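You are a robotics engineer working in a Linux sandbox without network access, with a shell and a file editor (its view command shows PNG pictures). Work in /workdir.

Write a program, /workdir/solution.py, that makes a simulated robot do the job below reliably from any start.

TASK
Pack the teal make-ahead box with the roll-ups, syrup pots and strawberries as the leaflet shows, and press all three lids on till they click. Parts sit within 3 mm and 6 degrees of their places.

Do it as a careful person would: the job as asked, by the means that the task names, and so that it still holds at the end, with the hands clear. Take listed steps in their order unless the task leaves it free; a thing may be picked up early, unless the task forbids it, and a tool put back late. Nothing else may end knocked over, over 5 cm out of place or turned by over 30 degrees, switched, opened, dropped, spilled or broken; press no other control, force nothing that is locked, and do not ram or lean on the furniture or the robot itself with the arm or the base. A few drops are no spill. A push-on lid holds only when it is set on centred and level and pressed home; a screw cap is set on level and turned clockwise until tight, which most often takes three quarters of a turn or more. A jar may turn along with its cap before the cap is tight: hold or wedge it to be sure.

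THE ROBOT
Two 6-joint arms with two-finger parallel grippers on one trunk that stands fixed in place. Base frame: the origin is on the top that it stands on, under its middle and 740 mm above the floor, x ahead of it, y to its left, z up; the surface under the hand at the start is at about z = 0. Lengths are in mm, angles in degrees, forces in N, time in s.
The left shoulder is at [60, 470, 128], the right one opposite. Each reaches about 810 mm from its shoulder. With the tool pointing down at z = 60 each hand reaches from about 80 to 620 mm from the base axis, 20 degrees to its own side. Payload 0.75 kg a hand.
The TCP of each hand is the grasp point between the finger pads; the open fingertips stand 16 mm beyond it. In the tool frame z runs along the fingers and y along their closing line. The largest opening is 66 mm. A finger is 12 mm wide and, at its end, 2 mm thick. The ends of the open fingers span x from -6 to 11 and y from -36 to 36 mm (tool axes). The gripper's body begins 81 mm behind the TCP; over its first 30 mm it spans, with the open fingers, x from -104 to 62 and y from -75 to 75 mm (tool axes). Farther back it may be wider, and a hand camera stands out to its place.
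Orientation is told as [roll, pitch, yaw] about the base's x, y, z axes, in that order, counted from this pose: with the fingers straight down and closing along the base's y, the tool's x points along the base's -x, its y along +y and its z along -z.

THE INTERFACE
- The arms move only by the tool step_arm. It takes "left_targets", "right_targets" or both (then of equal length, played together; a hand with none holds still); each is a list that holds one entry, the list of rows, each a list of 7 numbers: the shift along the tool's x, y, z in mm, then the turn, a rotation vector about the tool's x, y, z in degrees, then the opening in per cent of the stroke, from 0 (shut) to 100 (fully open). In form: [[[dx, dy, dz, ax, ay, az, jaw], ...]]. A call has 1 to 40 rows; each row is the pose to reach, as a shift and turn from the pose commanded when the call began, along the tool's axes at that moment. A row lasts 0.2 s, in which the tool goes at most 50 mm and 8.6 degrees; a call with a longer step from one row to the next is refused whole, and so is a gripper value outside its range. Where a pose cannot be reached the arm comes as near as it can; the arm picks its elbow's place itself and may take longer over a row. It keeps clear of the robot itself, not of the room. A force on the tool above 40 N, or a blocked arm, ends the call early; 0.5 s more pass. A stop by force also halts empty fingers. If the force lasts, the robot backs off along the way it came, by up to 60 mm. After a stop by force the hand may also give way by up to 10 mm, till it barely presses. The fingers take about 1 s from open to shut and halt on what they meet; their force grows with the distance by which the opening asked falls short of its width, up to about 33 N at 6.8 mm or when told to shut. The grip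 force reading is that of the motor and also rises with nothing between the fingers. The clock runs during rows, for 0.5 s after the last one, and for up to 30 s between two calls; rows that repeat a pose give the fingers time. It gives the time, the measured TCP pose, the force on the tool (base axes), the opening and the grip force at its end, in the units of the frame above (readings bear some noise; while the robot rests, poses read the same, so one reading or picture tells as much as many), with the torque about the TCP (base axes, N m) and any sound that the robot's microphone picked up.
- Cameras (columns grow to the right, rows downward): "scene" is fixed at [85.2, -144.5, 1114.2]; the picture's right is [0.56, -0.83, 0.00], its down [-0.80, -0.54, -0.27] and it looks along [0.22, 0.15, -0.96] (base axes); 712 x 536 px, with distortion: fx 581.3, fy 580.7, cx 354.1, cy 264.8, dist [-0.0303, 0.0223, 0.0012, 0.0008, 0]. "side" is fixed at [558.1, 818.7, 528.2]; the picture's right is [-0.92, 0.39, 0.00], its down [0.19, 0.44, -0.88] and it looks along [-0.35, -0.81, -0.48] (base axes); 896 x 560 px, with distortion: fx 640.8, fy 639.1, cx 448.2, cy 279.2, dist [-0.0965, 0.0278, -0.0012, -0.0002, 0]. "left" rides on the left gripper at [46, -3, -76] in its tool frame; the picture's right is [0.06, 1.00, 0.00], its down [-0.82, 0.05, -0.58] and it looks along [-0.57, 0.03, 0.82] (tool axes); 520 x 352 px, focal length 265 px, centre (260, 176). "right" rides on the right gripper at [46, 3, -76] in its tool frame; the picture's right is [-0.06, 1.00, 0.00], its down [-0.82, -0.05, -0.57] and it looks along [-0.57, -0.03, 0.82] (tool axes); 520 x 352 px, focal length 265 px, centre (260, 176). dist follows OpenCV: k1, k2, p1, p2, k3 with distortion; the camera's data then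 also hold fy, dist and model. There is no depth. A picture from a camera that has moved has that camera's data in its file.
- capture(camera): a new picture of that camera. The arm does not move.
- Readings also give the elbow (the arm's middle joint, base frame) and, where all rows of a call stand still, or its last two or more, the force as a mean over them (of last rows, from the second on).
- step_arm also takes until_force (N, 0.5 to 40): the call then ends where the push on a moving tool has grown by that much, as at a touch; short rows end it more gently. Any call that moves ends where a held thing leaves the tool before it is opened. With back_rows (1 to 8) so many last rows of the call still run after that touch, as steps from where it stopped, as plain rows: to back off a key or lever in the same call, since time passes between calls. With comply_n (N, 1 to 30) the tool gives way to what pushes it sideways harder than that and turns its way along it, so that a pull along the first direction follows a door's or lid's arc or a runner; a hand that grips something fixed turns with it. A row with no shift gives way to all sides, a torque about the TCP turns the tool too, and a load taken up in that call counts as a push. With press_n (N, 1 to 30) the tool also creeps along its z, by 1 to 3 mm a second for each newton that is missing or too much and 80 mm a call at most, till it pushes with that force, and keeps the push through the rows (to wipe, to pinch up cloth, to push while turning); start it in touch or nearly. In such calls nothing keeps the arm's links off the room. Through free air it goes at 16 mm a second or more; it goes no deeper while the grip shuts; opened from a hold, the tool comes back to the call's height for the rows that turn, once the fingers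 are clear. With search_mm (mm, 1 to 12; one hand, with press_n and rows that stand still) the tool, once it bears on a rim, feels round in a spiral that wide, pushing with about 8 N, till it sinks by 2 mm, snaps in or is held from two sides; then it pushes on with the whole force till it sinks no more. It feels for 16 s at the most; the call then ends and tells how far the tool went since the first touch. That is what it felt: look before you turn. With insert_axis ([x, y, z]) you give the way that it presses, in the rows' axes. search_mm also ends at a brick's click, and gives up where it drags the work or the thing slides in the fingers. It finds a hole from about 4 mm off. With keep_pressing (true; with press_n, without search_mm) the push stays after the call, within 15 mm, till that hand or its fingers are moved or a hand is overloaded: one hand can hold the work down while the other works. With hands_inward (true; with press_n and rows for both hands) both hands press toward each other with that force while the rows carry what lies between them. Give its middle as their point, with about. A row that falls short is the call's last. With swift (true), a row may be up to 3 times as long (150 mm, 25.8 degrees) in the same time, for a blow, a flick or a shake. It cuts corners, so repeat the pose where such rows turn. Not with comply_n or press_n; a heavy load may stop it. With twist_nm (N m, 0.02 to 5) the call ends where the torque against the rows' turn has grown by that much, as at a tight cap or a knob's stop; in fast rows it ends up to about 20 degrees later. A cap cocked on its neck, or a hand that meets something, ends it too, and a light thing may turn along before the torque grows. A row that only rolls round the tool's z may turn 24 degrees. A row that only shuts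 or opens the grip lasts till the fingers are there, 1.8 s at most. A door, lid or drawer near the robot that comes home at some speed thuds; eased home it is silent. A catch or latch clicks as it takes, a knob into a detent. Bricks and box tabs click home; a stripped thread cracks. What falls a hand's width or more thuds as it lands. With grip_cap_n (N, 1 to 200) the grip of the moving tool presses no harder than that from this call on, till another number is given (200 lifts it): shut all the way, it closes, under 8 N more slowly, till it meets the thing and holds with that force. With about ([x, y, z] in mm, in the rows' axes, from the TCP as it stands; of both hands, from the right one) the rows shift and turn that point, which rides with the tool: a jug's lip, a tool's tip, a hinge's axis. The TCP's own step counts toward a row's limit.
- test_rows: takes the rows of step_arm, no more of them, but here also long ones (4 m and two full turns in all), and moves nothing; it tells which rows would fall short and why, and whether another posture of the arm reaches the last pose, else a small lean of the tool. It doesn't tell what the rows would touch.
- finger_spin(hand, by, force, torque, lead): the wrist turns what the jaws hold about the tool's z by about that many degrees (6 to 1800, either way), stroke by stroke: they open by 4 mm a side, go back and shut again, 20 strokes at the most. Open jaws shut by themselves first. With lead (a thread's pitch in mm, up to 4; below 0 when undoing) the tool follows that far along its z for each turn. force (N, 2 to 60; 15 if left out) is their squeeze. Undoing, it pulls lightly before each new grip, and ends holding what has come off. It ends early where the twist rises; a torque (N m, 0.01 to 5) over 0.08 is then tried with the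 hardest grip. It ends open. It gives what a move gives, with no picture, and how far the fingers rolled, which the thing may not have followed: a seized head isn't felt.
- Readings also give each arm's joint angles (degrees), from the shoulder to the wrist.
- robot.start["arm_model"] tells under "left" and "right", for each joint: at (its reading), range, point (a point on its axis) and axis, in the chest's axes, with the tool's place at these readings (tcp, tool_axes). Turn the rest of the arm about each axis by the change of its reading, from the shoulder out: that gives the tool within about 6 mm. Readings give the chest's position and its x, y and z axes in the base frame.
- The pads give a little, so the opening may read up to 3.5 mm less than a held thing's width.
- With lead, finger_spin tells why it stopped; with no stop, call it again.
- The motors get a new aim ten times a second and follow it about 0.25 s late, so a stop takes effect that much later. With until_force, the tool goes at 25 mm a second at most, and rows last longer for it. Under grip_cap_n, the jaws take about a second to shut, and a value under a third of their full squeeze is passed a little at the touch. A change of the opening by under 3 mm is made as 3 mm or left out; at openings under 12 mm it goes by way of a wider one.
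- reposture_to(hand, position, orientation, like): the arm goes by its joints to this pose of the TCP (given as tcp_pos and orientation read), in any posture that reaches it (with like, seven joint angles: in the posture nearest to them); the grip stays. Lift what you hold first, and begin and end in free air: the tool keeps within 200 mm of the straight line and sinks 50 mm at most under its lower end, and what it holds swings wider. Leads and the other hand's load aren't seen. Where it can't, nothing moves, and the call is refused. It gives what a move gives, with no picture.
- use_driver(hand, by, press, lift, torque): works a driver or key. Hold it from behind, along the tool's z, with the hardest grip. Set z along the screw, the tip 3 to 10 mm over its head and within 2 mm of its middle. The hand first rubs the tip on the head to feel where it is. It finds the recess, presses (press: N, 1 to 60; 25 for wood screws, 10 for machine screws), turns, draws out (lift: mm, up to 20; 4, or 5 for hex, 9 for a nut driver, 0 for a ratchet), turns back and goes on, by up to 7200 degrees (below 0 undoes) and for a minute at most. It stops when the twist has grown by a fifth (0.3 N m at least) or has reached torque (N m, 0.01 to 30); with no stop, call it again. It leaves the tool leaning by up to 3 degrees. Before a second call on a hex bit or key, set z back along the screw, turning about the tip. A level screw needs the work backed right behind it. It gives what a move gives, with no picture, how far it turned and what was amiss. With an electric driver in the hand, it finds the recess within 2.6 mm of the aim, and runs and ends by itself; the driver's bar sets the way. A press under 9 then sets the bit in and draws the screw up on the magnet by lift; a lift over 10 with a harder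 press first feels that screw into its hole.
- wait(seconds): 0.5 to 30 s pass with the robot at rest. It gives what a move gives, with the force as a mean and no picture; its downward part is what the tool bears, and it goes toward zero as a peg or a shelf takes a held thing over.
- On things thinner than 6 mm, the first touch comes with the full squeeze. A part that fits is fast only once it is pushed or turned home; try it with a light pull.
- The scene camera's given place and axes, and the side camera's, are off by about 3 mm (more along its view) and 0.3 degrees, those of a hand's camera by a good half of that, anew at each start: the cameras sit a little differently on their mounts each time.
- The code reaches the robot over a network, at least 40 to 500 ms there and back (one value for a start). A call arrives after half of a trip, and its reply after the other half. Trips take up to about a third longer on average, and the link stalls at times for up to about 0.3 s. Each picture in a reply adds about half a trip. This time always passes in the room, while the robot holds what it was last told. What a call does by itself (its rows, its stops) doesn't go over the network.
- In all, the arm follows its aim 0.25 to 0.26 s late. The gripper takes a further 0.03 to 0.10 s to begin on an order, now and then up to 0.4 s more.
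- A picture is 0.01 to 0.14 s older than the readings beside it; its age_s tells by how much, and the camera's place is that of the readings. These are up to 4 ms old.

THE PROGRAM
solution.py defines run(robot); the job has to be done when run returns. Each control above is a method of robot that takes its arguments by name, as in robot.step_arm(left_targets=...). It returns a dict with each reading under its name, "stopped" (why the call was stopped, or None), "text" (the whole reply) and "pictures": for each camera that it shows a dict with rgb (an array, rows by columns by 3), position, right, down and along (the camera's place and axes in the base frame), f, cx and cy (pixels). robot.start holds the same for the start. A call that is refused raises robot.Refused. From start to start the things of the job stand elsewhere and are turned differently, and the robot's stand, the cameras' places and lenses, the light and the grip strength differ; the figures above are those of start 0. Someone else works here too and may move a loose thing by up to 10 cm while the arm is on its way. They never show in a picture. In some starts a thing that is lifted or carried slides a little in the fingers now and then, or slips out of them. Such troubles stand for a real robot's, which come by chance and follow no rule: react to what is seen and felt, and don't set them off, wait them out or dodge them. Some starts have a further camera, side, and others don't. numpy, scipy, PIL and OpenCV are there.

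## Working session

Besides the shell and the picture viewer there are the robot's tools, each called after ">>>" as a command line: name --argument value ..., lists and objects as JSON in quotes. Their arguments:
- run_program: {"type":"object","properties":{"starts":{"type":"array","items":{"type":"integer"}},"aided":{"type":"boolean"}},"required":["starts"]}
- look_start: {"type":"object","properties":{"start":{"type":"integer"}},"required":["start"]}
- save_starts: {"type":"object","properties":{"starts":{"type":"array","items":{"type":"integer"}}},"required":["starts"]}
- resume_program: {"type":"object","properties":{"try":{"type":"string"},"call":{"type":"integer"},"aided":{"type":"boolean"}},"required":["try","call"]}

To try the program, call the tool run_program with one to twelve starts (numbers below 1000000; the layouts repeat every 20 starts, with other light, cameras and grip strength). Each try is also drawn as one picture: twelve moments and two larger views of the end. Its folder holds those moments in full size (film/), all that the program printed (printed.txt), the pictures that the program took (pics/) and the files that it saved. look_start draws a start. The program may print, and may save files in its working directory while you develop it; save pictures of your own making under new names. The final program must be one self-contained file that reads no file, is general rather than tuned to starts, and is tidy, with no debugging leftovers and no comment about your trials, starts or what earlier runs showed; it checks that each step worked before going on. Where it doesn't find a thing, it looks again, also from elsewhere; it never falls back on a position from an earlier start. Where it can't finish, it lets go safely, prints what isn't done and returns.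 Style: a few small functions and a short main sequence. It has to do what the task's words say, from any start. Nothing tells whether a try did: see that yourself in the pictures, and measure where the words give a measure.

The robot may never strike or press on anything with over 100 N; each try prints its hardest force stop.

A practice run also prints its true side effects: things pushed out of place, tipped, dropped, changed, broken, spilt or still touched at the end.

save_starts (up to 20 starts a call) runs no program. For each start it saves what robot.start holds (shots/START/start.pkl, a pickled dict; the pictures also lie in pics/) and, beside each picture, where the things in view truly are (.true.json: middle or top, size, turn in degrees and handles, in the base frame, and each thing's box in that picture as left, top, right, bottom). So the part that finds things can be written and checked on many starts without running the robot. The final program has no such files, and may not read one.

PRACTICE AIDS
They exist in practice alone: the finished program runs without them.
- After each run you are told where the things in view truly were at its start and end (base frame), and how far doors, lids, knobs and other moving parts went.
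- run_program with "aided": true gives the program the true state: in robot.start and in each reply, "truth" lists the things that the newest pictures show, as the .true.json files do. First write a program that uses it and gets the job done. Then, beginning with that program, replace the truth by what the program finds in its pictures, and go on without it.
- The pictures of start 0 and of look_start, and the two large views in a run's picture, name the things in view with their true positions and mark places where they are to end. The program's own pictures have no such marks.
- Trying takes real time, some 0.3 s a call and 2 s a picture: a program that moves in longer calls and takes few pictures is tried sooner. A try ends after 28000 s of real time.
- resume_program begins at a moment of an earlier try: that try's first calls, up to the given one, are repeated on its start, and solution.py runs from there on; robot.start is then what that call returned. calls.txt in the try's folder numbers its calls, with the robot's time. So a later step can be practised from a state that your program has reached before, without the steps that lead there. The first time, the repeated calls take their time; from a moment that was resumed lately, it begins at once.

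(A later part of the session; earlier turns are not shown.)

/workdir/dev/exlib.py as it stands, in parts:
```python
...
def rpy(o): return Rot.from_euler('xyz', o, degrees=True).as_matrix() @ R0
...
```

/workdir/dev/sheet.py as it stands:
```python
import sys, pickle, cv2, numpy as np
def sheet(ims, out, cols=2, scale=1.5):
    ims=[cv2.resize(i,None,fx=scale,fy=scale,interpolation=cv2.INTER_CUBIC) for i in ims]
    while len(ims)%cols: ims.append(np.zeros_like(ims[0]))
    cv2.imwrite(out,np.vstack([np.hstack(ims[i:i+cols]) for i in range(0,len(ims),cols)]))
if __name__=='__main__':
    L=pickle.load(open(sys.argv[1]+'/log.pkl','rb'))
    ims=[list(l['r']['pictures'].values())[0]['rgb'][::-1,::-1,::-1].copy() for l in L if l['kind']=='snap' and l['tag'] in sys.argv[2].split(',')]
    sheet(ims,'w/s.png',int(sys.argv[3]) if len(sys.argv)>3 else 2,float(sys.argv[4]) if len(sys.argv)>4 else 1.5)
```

View /workdir/w/s.png

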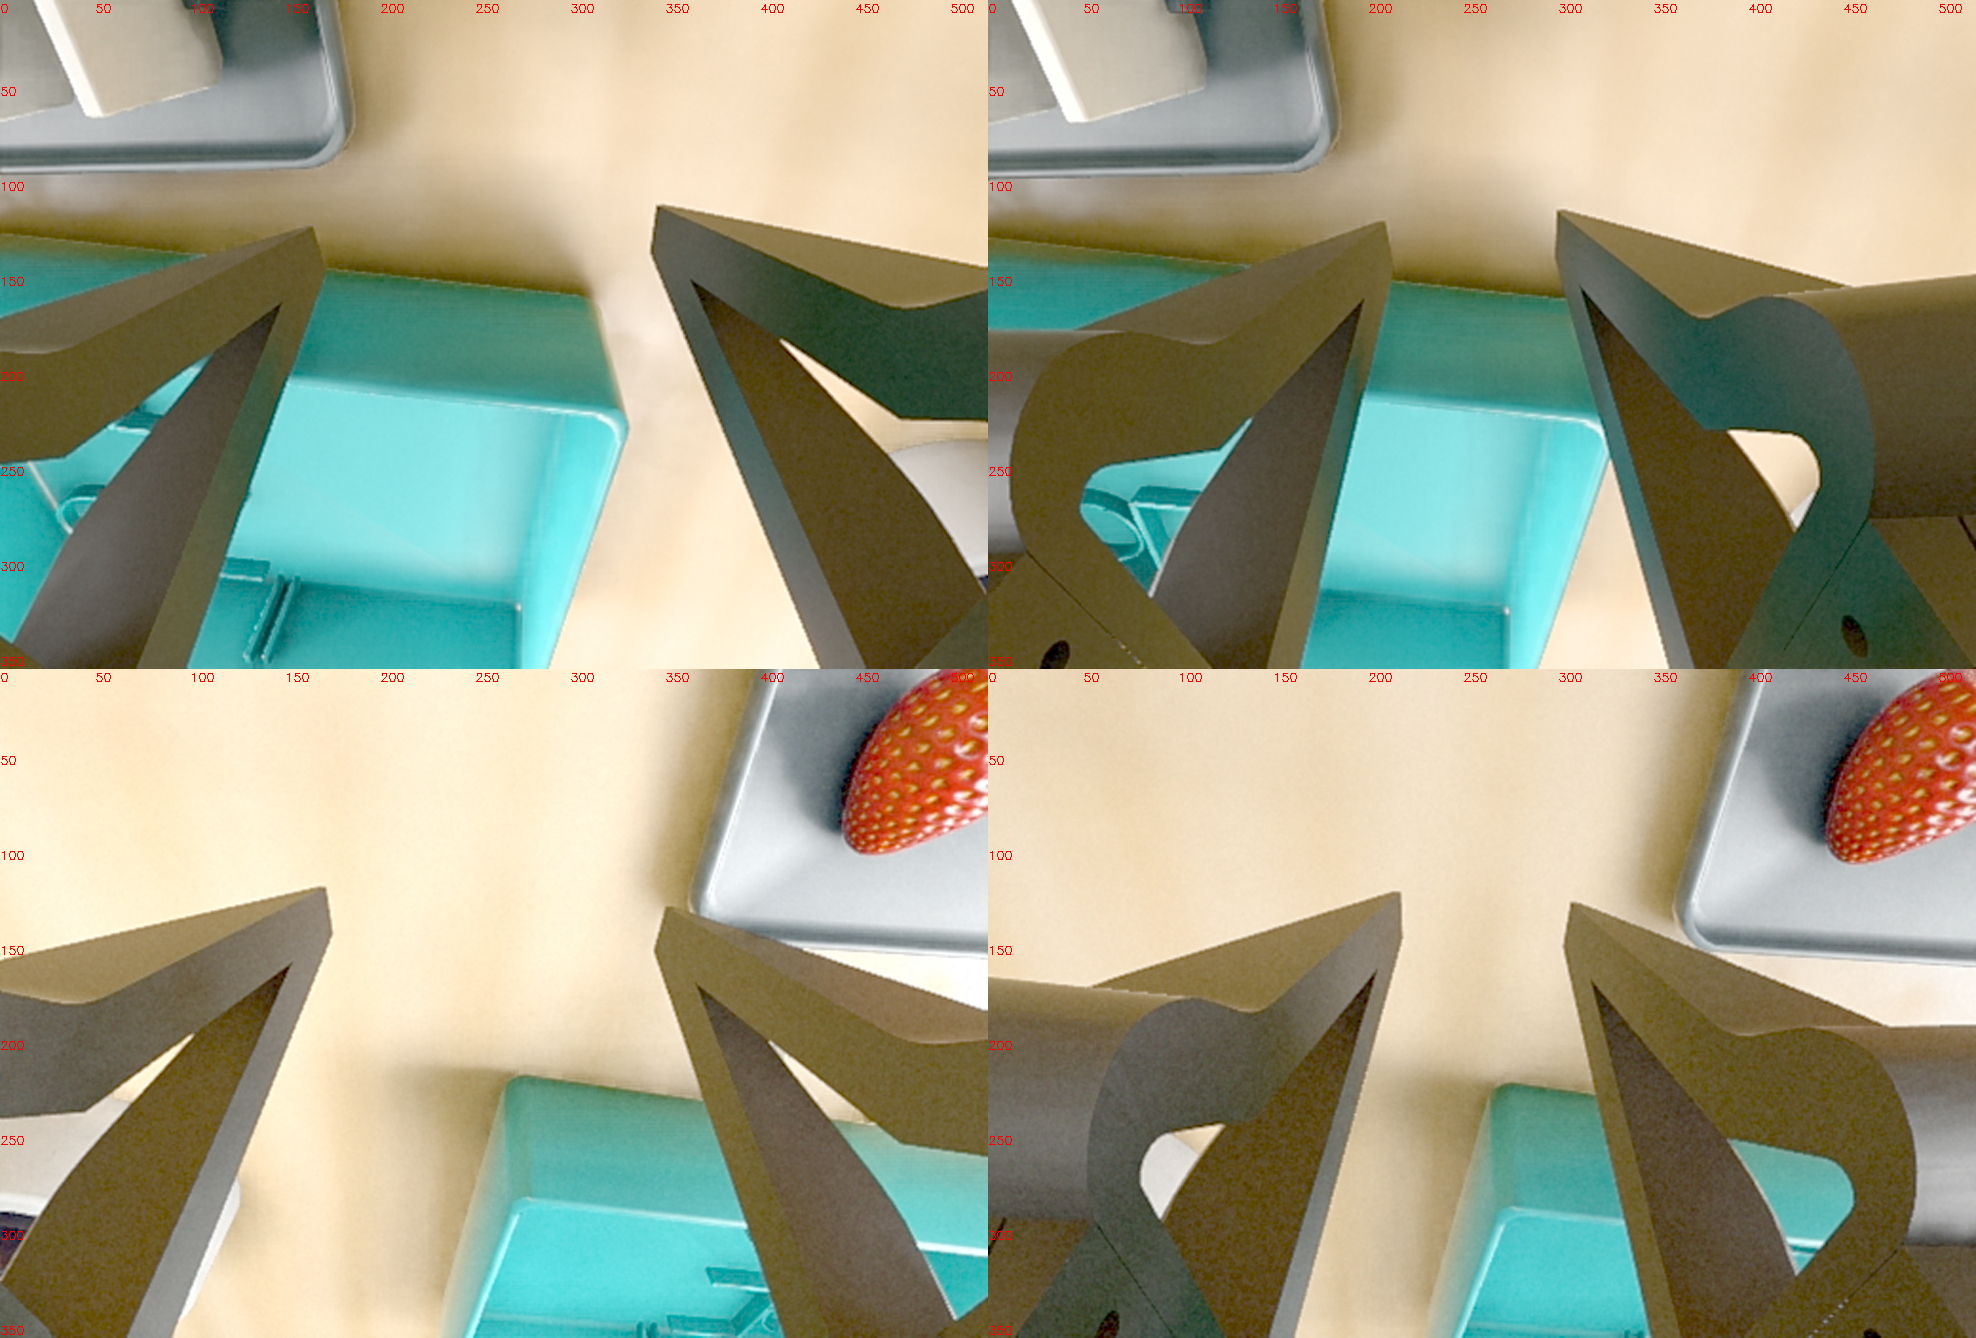

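View /workdir/w/scenes1.png

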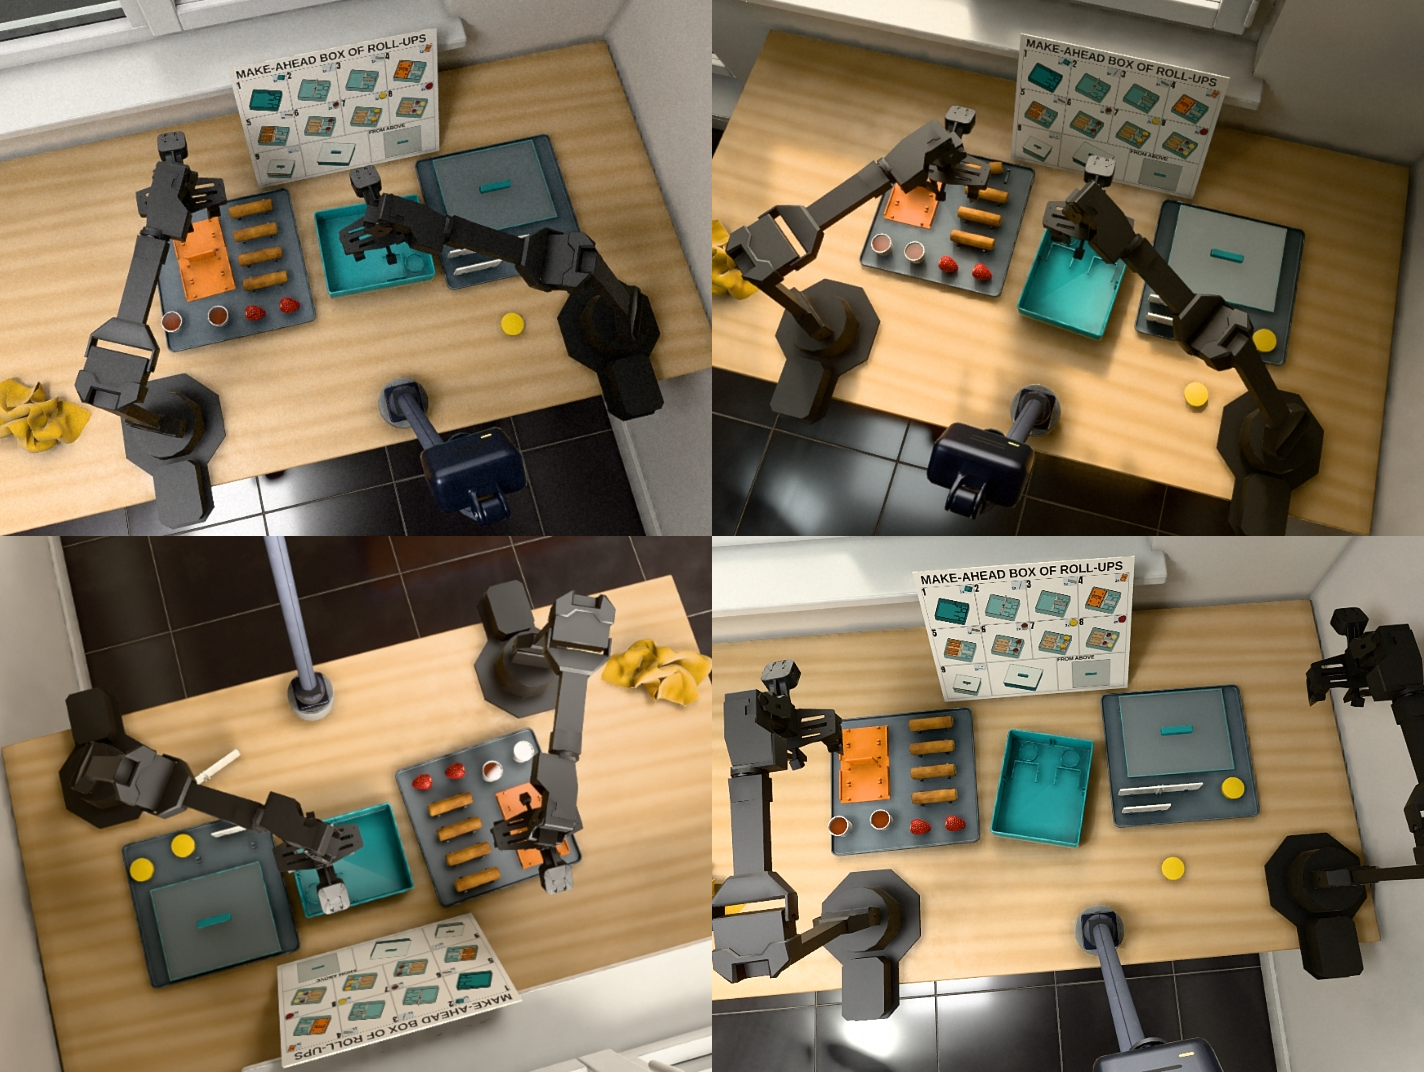

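```bash
cd /workdir && python dev/sheet.py runs/005_start12 rparts 4 0.95 && cp w/s.png w/s1.png && python dev/sheet.py runs/005_start12 lparts 4 0.95; cat w/layouts.txt | head -40
```

```text
--- 0 ['scene', 'right', 'left', 'side'] [266.6, 233.3, 326.0] [352.3, -32.6, 222.1] [  85.2 -144.5 1114.2] (536, 712, 3) 581.3 (352, 520, 3) 264.9 [60.0, 470.0, -48.0] [60.0, -470.0, -48.0]
    french toast roll-up [316.0, 225.0, 22.0] -90.0 [95.0, 25.0, 26.0] 6
    french toast roll-up [372.0, 225.0, 22.0] -90.0 [95.0, 25.0, 26.0] 6
    french toast roll-up [428.0, 225.0, 22.0] -90.0 [95.0, 25.0, 26.0] 6
    french toast roll-up [484.0, 225.0, 22.0] -90.0 [95.0, 25.0, 26.0] 6
    garnish strawberry [253.0, 185.0, 21.0] -90.0 [43.0, 33.0, 32.0] 0
    garnish strawberry [253.0, 260.0, 21.0] -90.0 [43.0, 33.0, 32.0] 0
    long divider [283.0, -260.0, 27.0] -90.0 [177.0, 12.0, 46.0] 0
    make-ahead box [344.0, -11.0, 28.0] -83.0 [230.0, 186.0, 56.0] 0
    make-ahead box leaflet [630.0, -10.0, 133.0] -90.0 [420.0, 193.0, 265.0] 0
    make-ahead box lid [415.0, -315.0, 18.0] -90.0 [237.0, 193.0, 27.0] 0
    roll-up rack [395.0, 359.0, 24.0] 87.0 [108.0, 172.0, 40.0] 0
    short divider [243.0, -225.0, 27.0] -90.0 [100.0, 4.0, 46.0] 0
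    syrup pot [260.0, 335.0, 21.0] -90.0 [42.0, 42.0, 33.0] 0
    syrup pot [260.0, 410.0, 21.0] -90.0 [42.0, 42.0, 33.0] 0
    syrup pot lid [132.0, -285.0, 5.0] 85.0 [48.0, 48.0, 10.0] 0
    syrup pot lid [264.0, -447.0, 9.0] -79.0 [48.0, 48.0, 10.0] 0
--- 1 ['scene', 'right', 'left', 'side'] [331.1, 254.9, 276.8] [344.6, -75.3, 219.6] [  -4.4   94.4 1104.3] (536, 712, 3) 628.8 (352, 520, 3) 264.9 [60.0, 470.0, -48.0] [60.0, -470.0, -48.0]
    french toast roll-up [316.0, 225.0, 22.0] -90.0 [95.0, 25.0, 26.0] 6
    french toast roll-up [372.0, 225.0, 22.0] -90.0 [95.0, 25.0, 26.0] 6
    french toast roll-up [428.0, 225.0, 22.0] -90.0 [95.0, 25.0, 26.0] 6
    french toast roll-up [484.0, 225.0, 22.0] -90.0 [95.0, 25.0, 26.0] 6
    garnish strawberry [253.0, 185.0, 21.0] -90.0 [43.0, 33.0, 32.0] 0
    garnish strawberry [253.0, 260.0, 21.0] -90.0 [43.0, 33.0, 32.0] 0
    long divider [130.0, -268.0, 23.0] -130.0 [177.0, 12.0, 46.0] 0
    make-ahead box [362.0, -19.0, 28.0] -93.0 [230.0, 186.0, 56.0] 0
    make-ahead box lid [415.0, -315.0, 18.0] -90.0 [237.0, 193.0, 27.0] 0
    roll-up rack [410.0, 380.0, 24.0] -90.0 [108.0, 172.0, 40.0] 0
    roll-up tray [365.0, 295.0, 9.0] -90.0 [320.0, 310.0, 17.0] 0
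    short divider [243.0, -225.0, 27.0] -90.0 [100.0, 4.0, 46.0] 0
    syrup pot [240.0, 425.0, 21.0] 82.0 [42.0, 42.0, 33.0] 0
    syrup pot [260.0, 335.0, 21.0] -90.0 [42.0, 42.0, 33.0] 0
    syrup pot lid [245.0, -345.0, 9.0] -90.0 [48.0, 48.0, 10.0] 0
    syrup pot lid [261.0, -447.0, 9.0] 12.0 [48.0, 48.0, 10.0] 0
--- 2 ['scene', 'right', 'left', 'side'] [266.7, 369.9, 346.8] [395.5, -470.8, 203.4] [  52.1 -133.6 1126.5] (536, 712, 3) 520.9 (352, 520, 3) 264.9 [60.0, 470.0, -48.0] [60.0, -470.0, -48.0]
    box lid tray [365.0, -215.0, 8.0] -90.0 [320.0, 310.0, 16.0] 0
    french toast roll-up [306.0, 334.0, 22.0] -90.0 [95.0, 25.0, 26.0] 6
    french toast roll-up [362.0, 334.0, 22.0] -90.0 [95.0, 25.0, 26.0] 6
    french toast roll-up [418.0, 334.0, 22.0] -90.0 [95.0, 25.0, 26.0] 6
    french toast roll-up [474.0, 334.0, 22.0] -90.0 [95.0, 25.0, 26.0] 6
```

View /workdir/w/s1.png

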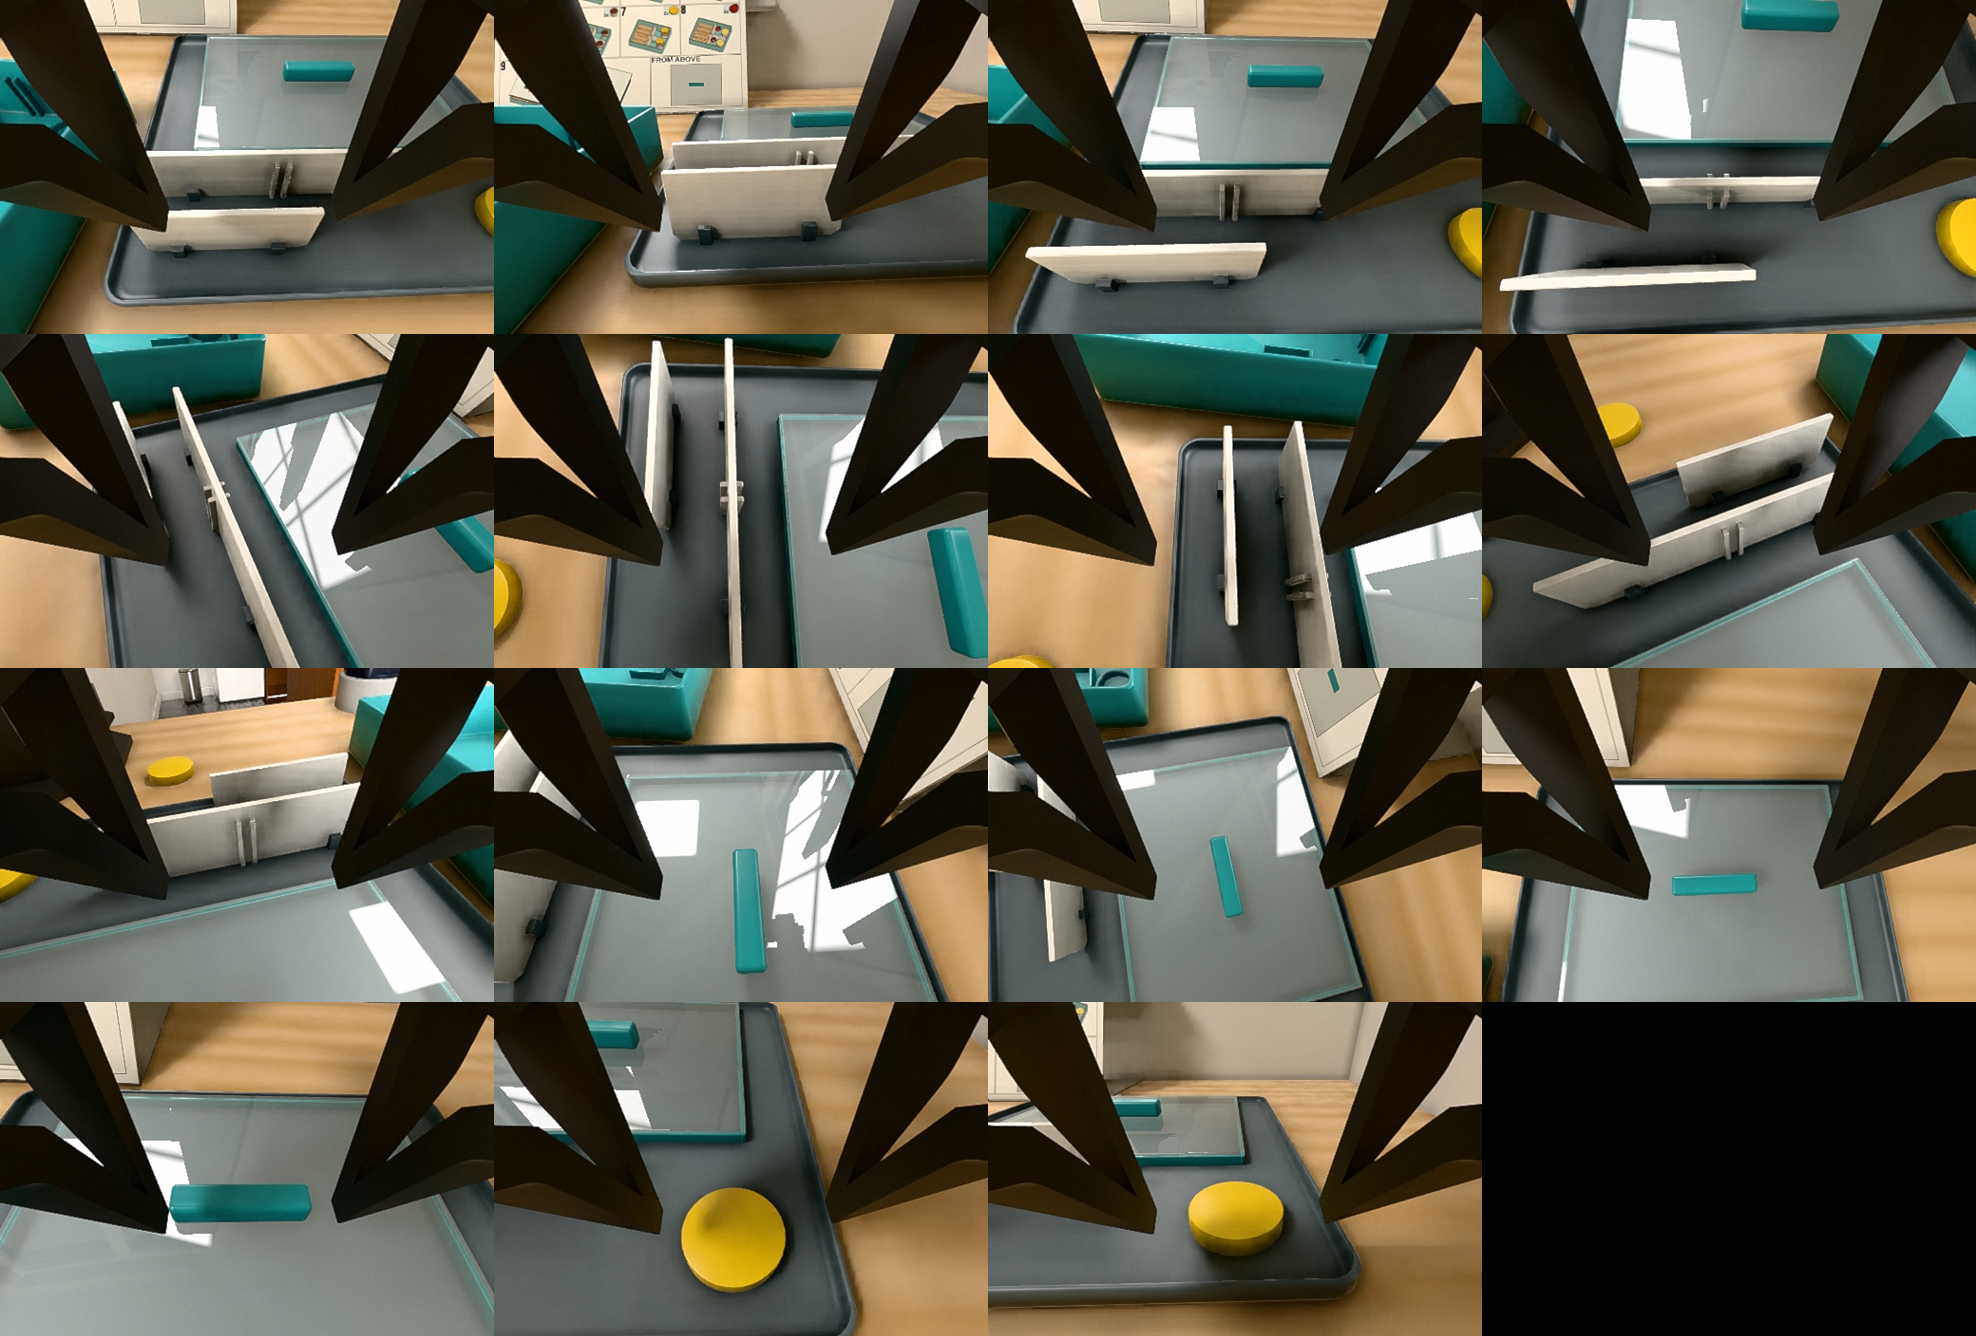

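View /workdir/w/s.png

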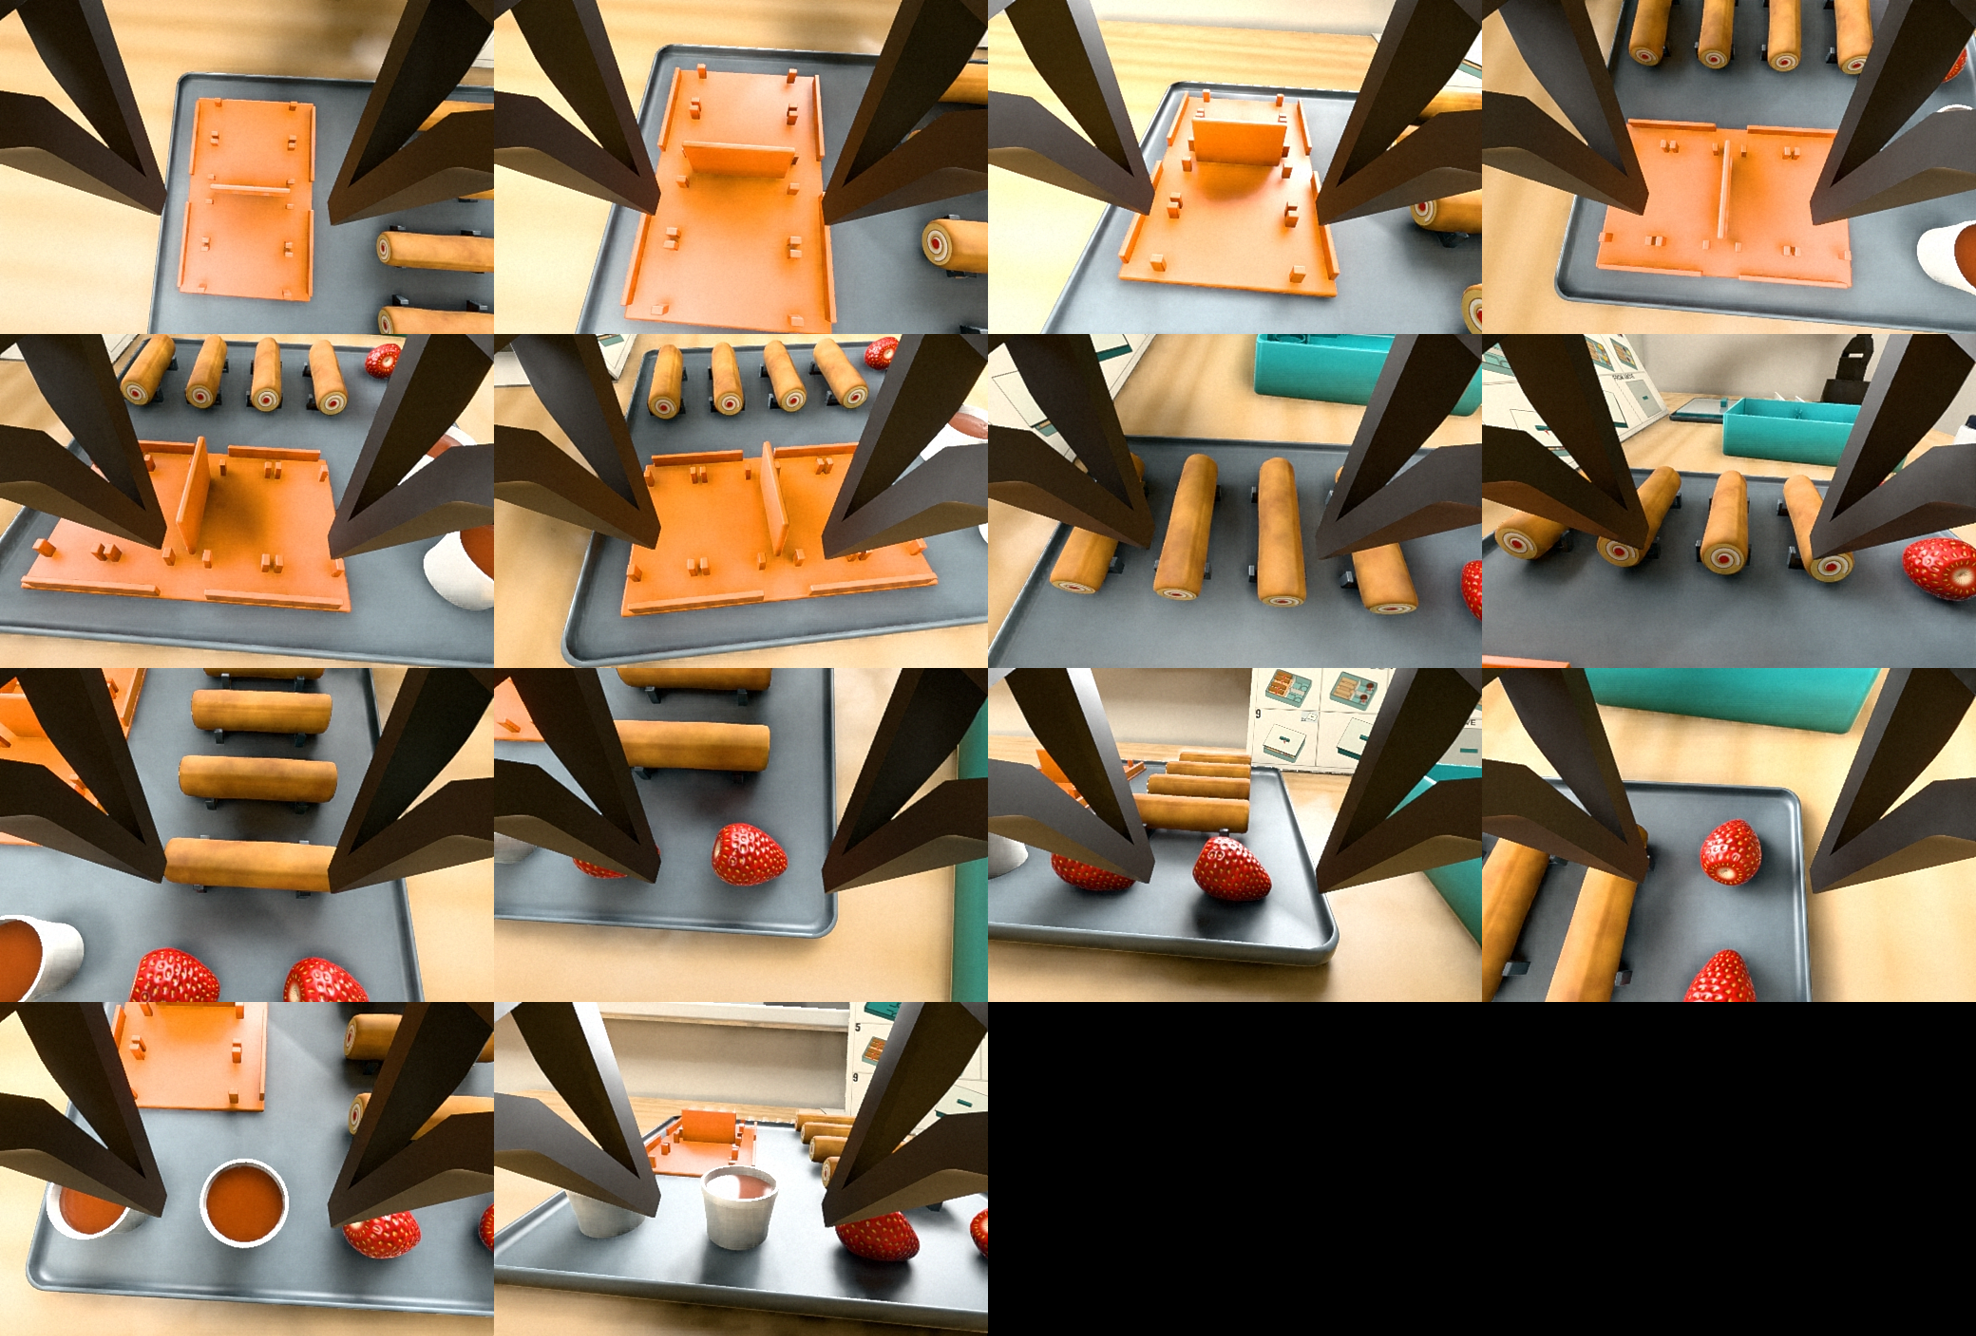

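```bash
cd /workdir && cat dev/t6.py | head -70; mkdir -p dev/src; python - <<'E'
import pickle,numpy as np,sys
sys.path.insert(0,'dev'); from exlib import *
np.set_printoptions(precision=3,suppress=True,linewidth=200)
for side in ('left','right'):
    A=[]
    for k in range(20):
        s=pickle.load(open(f'shots/{k}/start.pkl','rb')); p=s['pictures'][side]; R=rpy(s[side+'_orientation'])
        C=Rot.from_matrix(np.c_[p['right'],p['down'],p['along']]).as_matrix()
        A.append(np.r_[R.T@(p['position']-np.array(s[side+'_tcp_pos'])),Rot.from_matrix(R.T@C).as_rotvec(degrees=True),s[side+'_opening']])
    A=np.array(A); print(side,A.mean(0),A.std(0))
print({k:v for k,v in s['pictures']['scene'].items() if k!='rgb'}); print(s.keys()); print(s['arm_model']['left'])
E
```

```text
import sys,inspect; sys.path.insert(0,'dev')
from v0 import *
L=[l for l in pickle.load(open('runs/005_start12/log.pkl','rb')) if l['kind']=='snap' and l['tag']=='box']
Ts=pickle.load(open('w/T12.pkl','rb'))
par={k:p.default for k,p in inspect.signature(boxp).parameters.items()}
free='t fz x0 x1 y0 y1 ft sx g rt rz ry rx cx cy r0 r1 rh fl'.split()
for side in ('right','left'):
  for intr in (False,True):
    ks=[k for k in range(len(L)) if L[k]['side']==side]
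    V=[View(L[k]['r']['pictures'][side]) for k in ks]; M=[fingermask(v) for v in V]
    bundle(V,[Ts[k].copy() for k in ks],boxp,par,free,teal,M,iters=12,intr=intr)
left [ 46.388  -2.537 -75.61  -28.087 -26.462  83.622  65.99 ] [0.431 0.537 0.17  0.071 0.051 0.067 0.062]
right [ 46.527   2.626 -75.423 -26.872 -28.548  90.208  65.99 ] [0.327 0.329 0.194 0.062 0.049 0.047 0.062]
{'position': array([ -66.8,  -71. , 1090.9]), 'right': array([ 0.265, -0.964,  0.   ]), 'down': array([-0.909, -0.25 , -0.332]), 'along': array([ 0.32 ,  0.088, -0.943]), 'f': 612.1, 'cx': 354.1, 'cy': 264.8, 'fy': 611.5, 'dist': array([-0.03 ,  0.022,  0.001,  0.001,  0.   ]), 'model': 'radial', 'age_s': 0.082}
dict_keys(['stopped', 'text', 'clock', 'left_tcp_pos', 'left_orientation', 'left_contact_force', 'left_torque', 'left_opening', 'left_grasp_force', 'left_joint angles', 'left_elbow', 'right_tcp_pos', 'right_orientation', 'right_contact_force', 'right_torque', 'right_opening', 'right_grasp_force', 'right_joint angles', 'right_elbow', 'chest position', 'chest axes', 'pictures', 'arm_model'])
{'at': [18.04, -0.35, 0.0, 81.17, 0.09, 99.94, 17.88], 'range': [[-175.0, 175.0], [-104.0, 70.0], [0.0, 0.0], [2.0, 178.0], [-175.0, 175.0], [-105.0, 126.0], [-175.0, 175.0]], 'point': [[60.0, 470.0, -48.0], [60.0, 470.0, 0.0], [60.0, 470.0, 0.0], [114.9, 452.1, 300.4], [302.6, 391.0, 332.3], [396.5, 360.4, 348.2], [395.1, 360.7, 243.5]], 'axis': [[0.0, 0.0, -1.0], [0.3096, 0.9509, 0.0], [0.0, 0.0, 0.0], [0.3096, 0.9509, 0.0], [-0.9387, 0.3057, -0.1595], [0.3099, 0.9508, -0.0016], [0.0132, -0.0026, 0.9999]], 'slides': [False, False, False, False, False, False, False], 'tcp': [393.9, 361.0, 148.5], 'tool_axes': [[-0.9999, 0.0021, 0.0124], [0.0022, 1.0, 0.0026], [-0.0124, 0.0026, -0.9999]]}
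```

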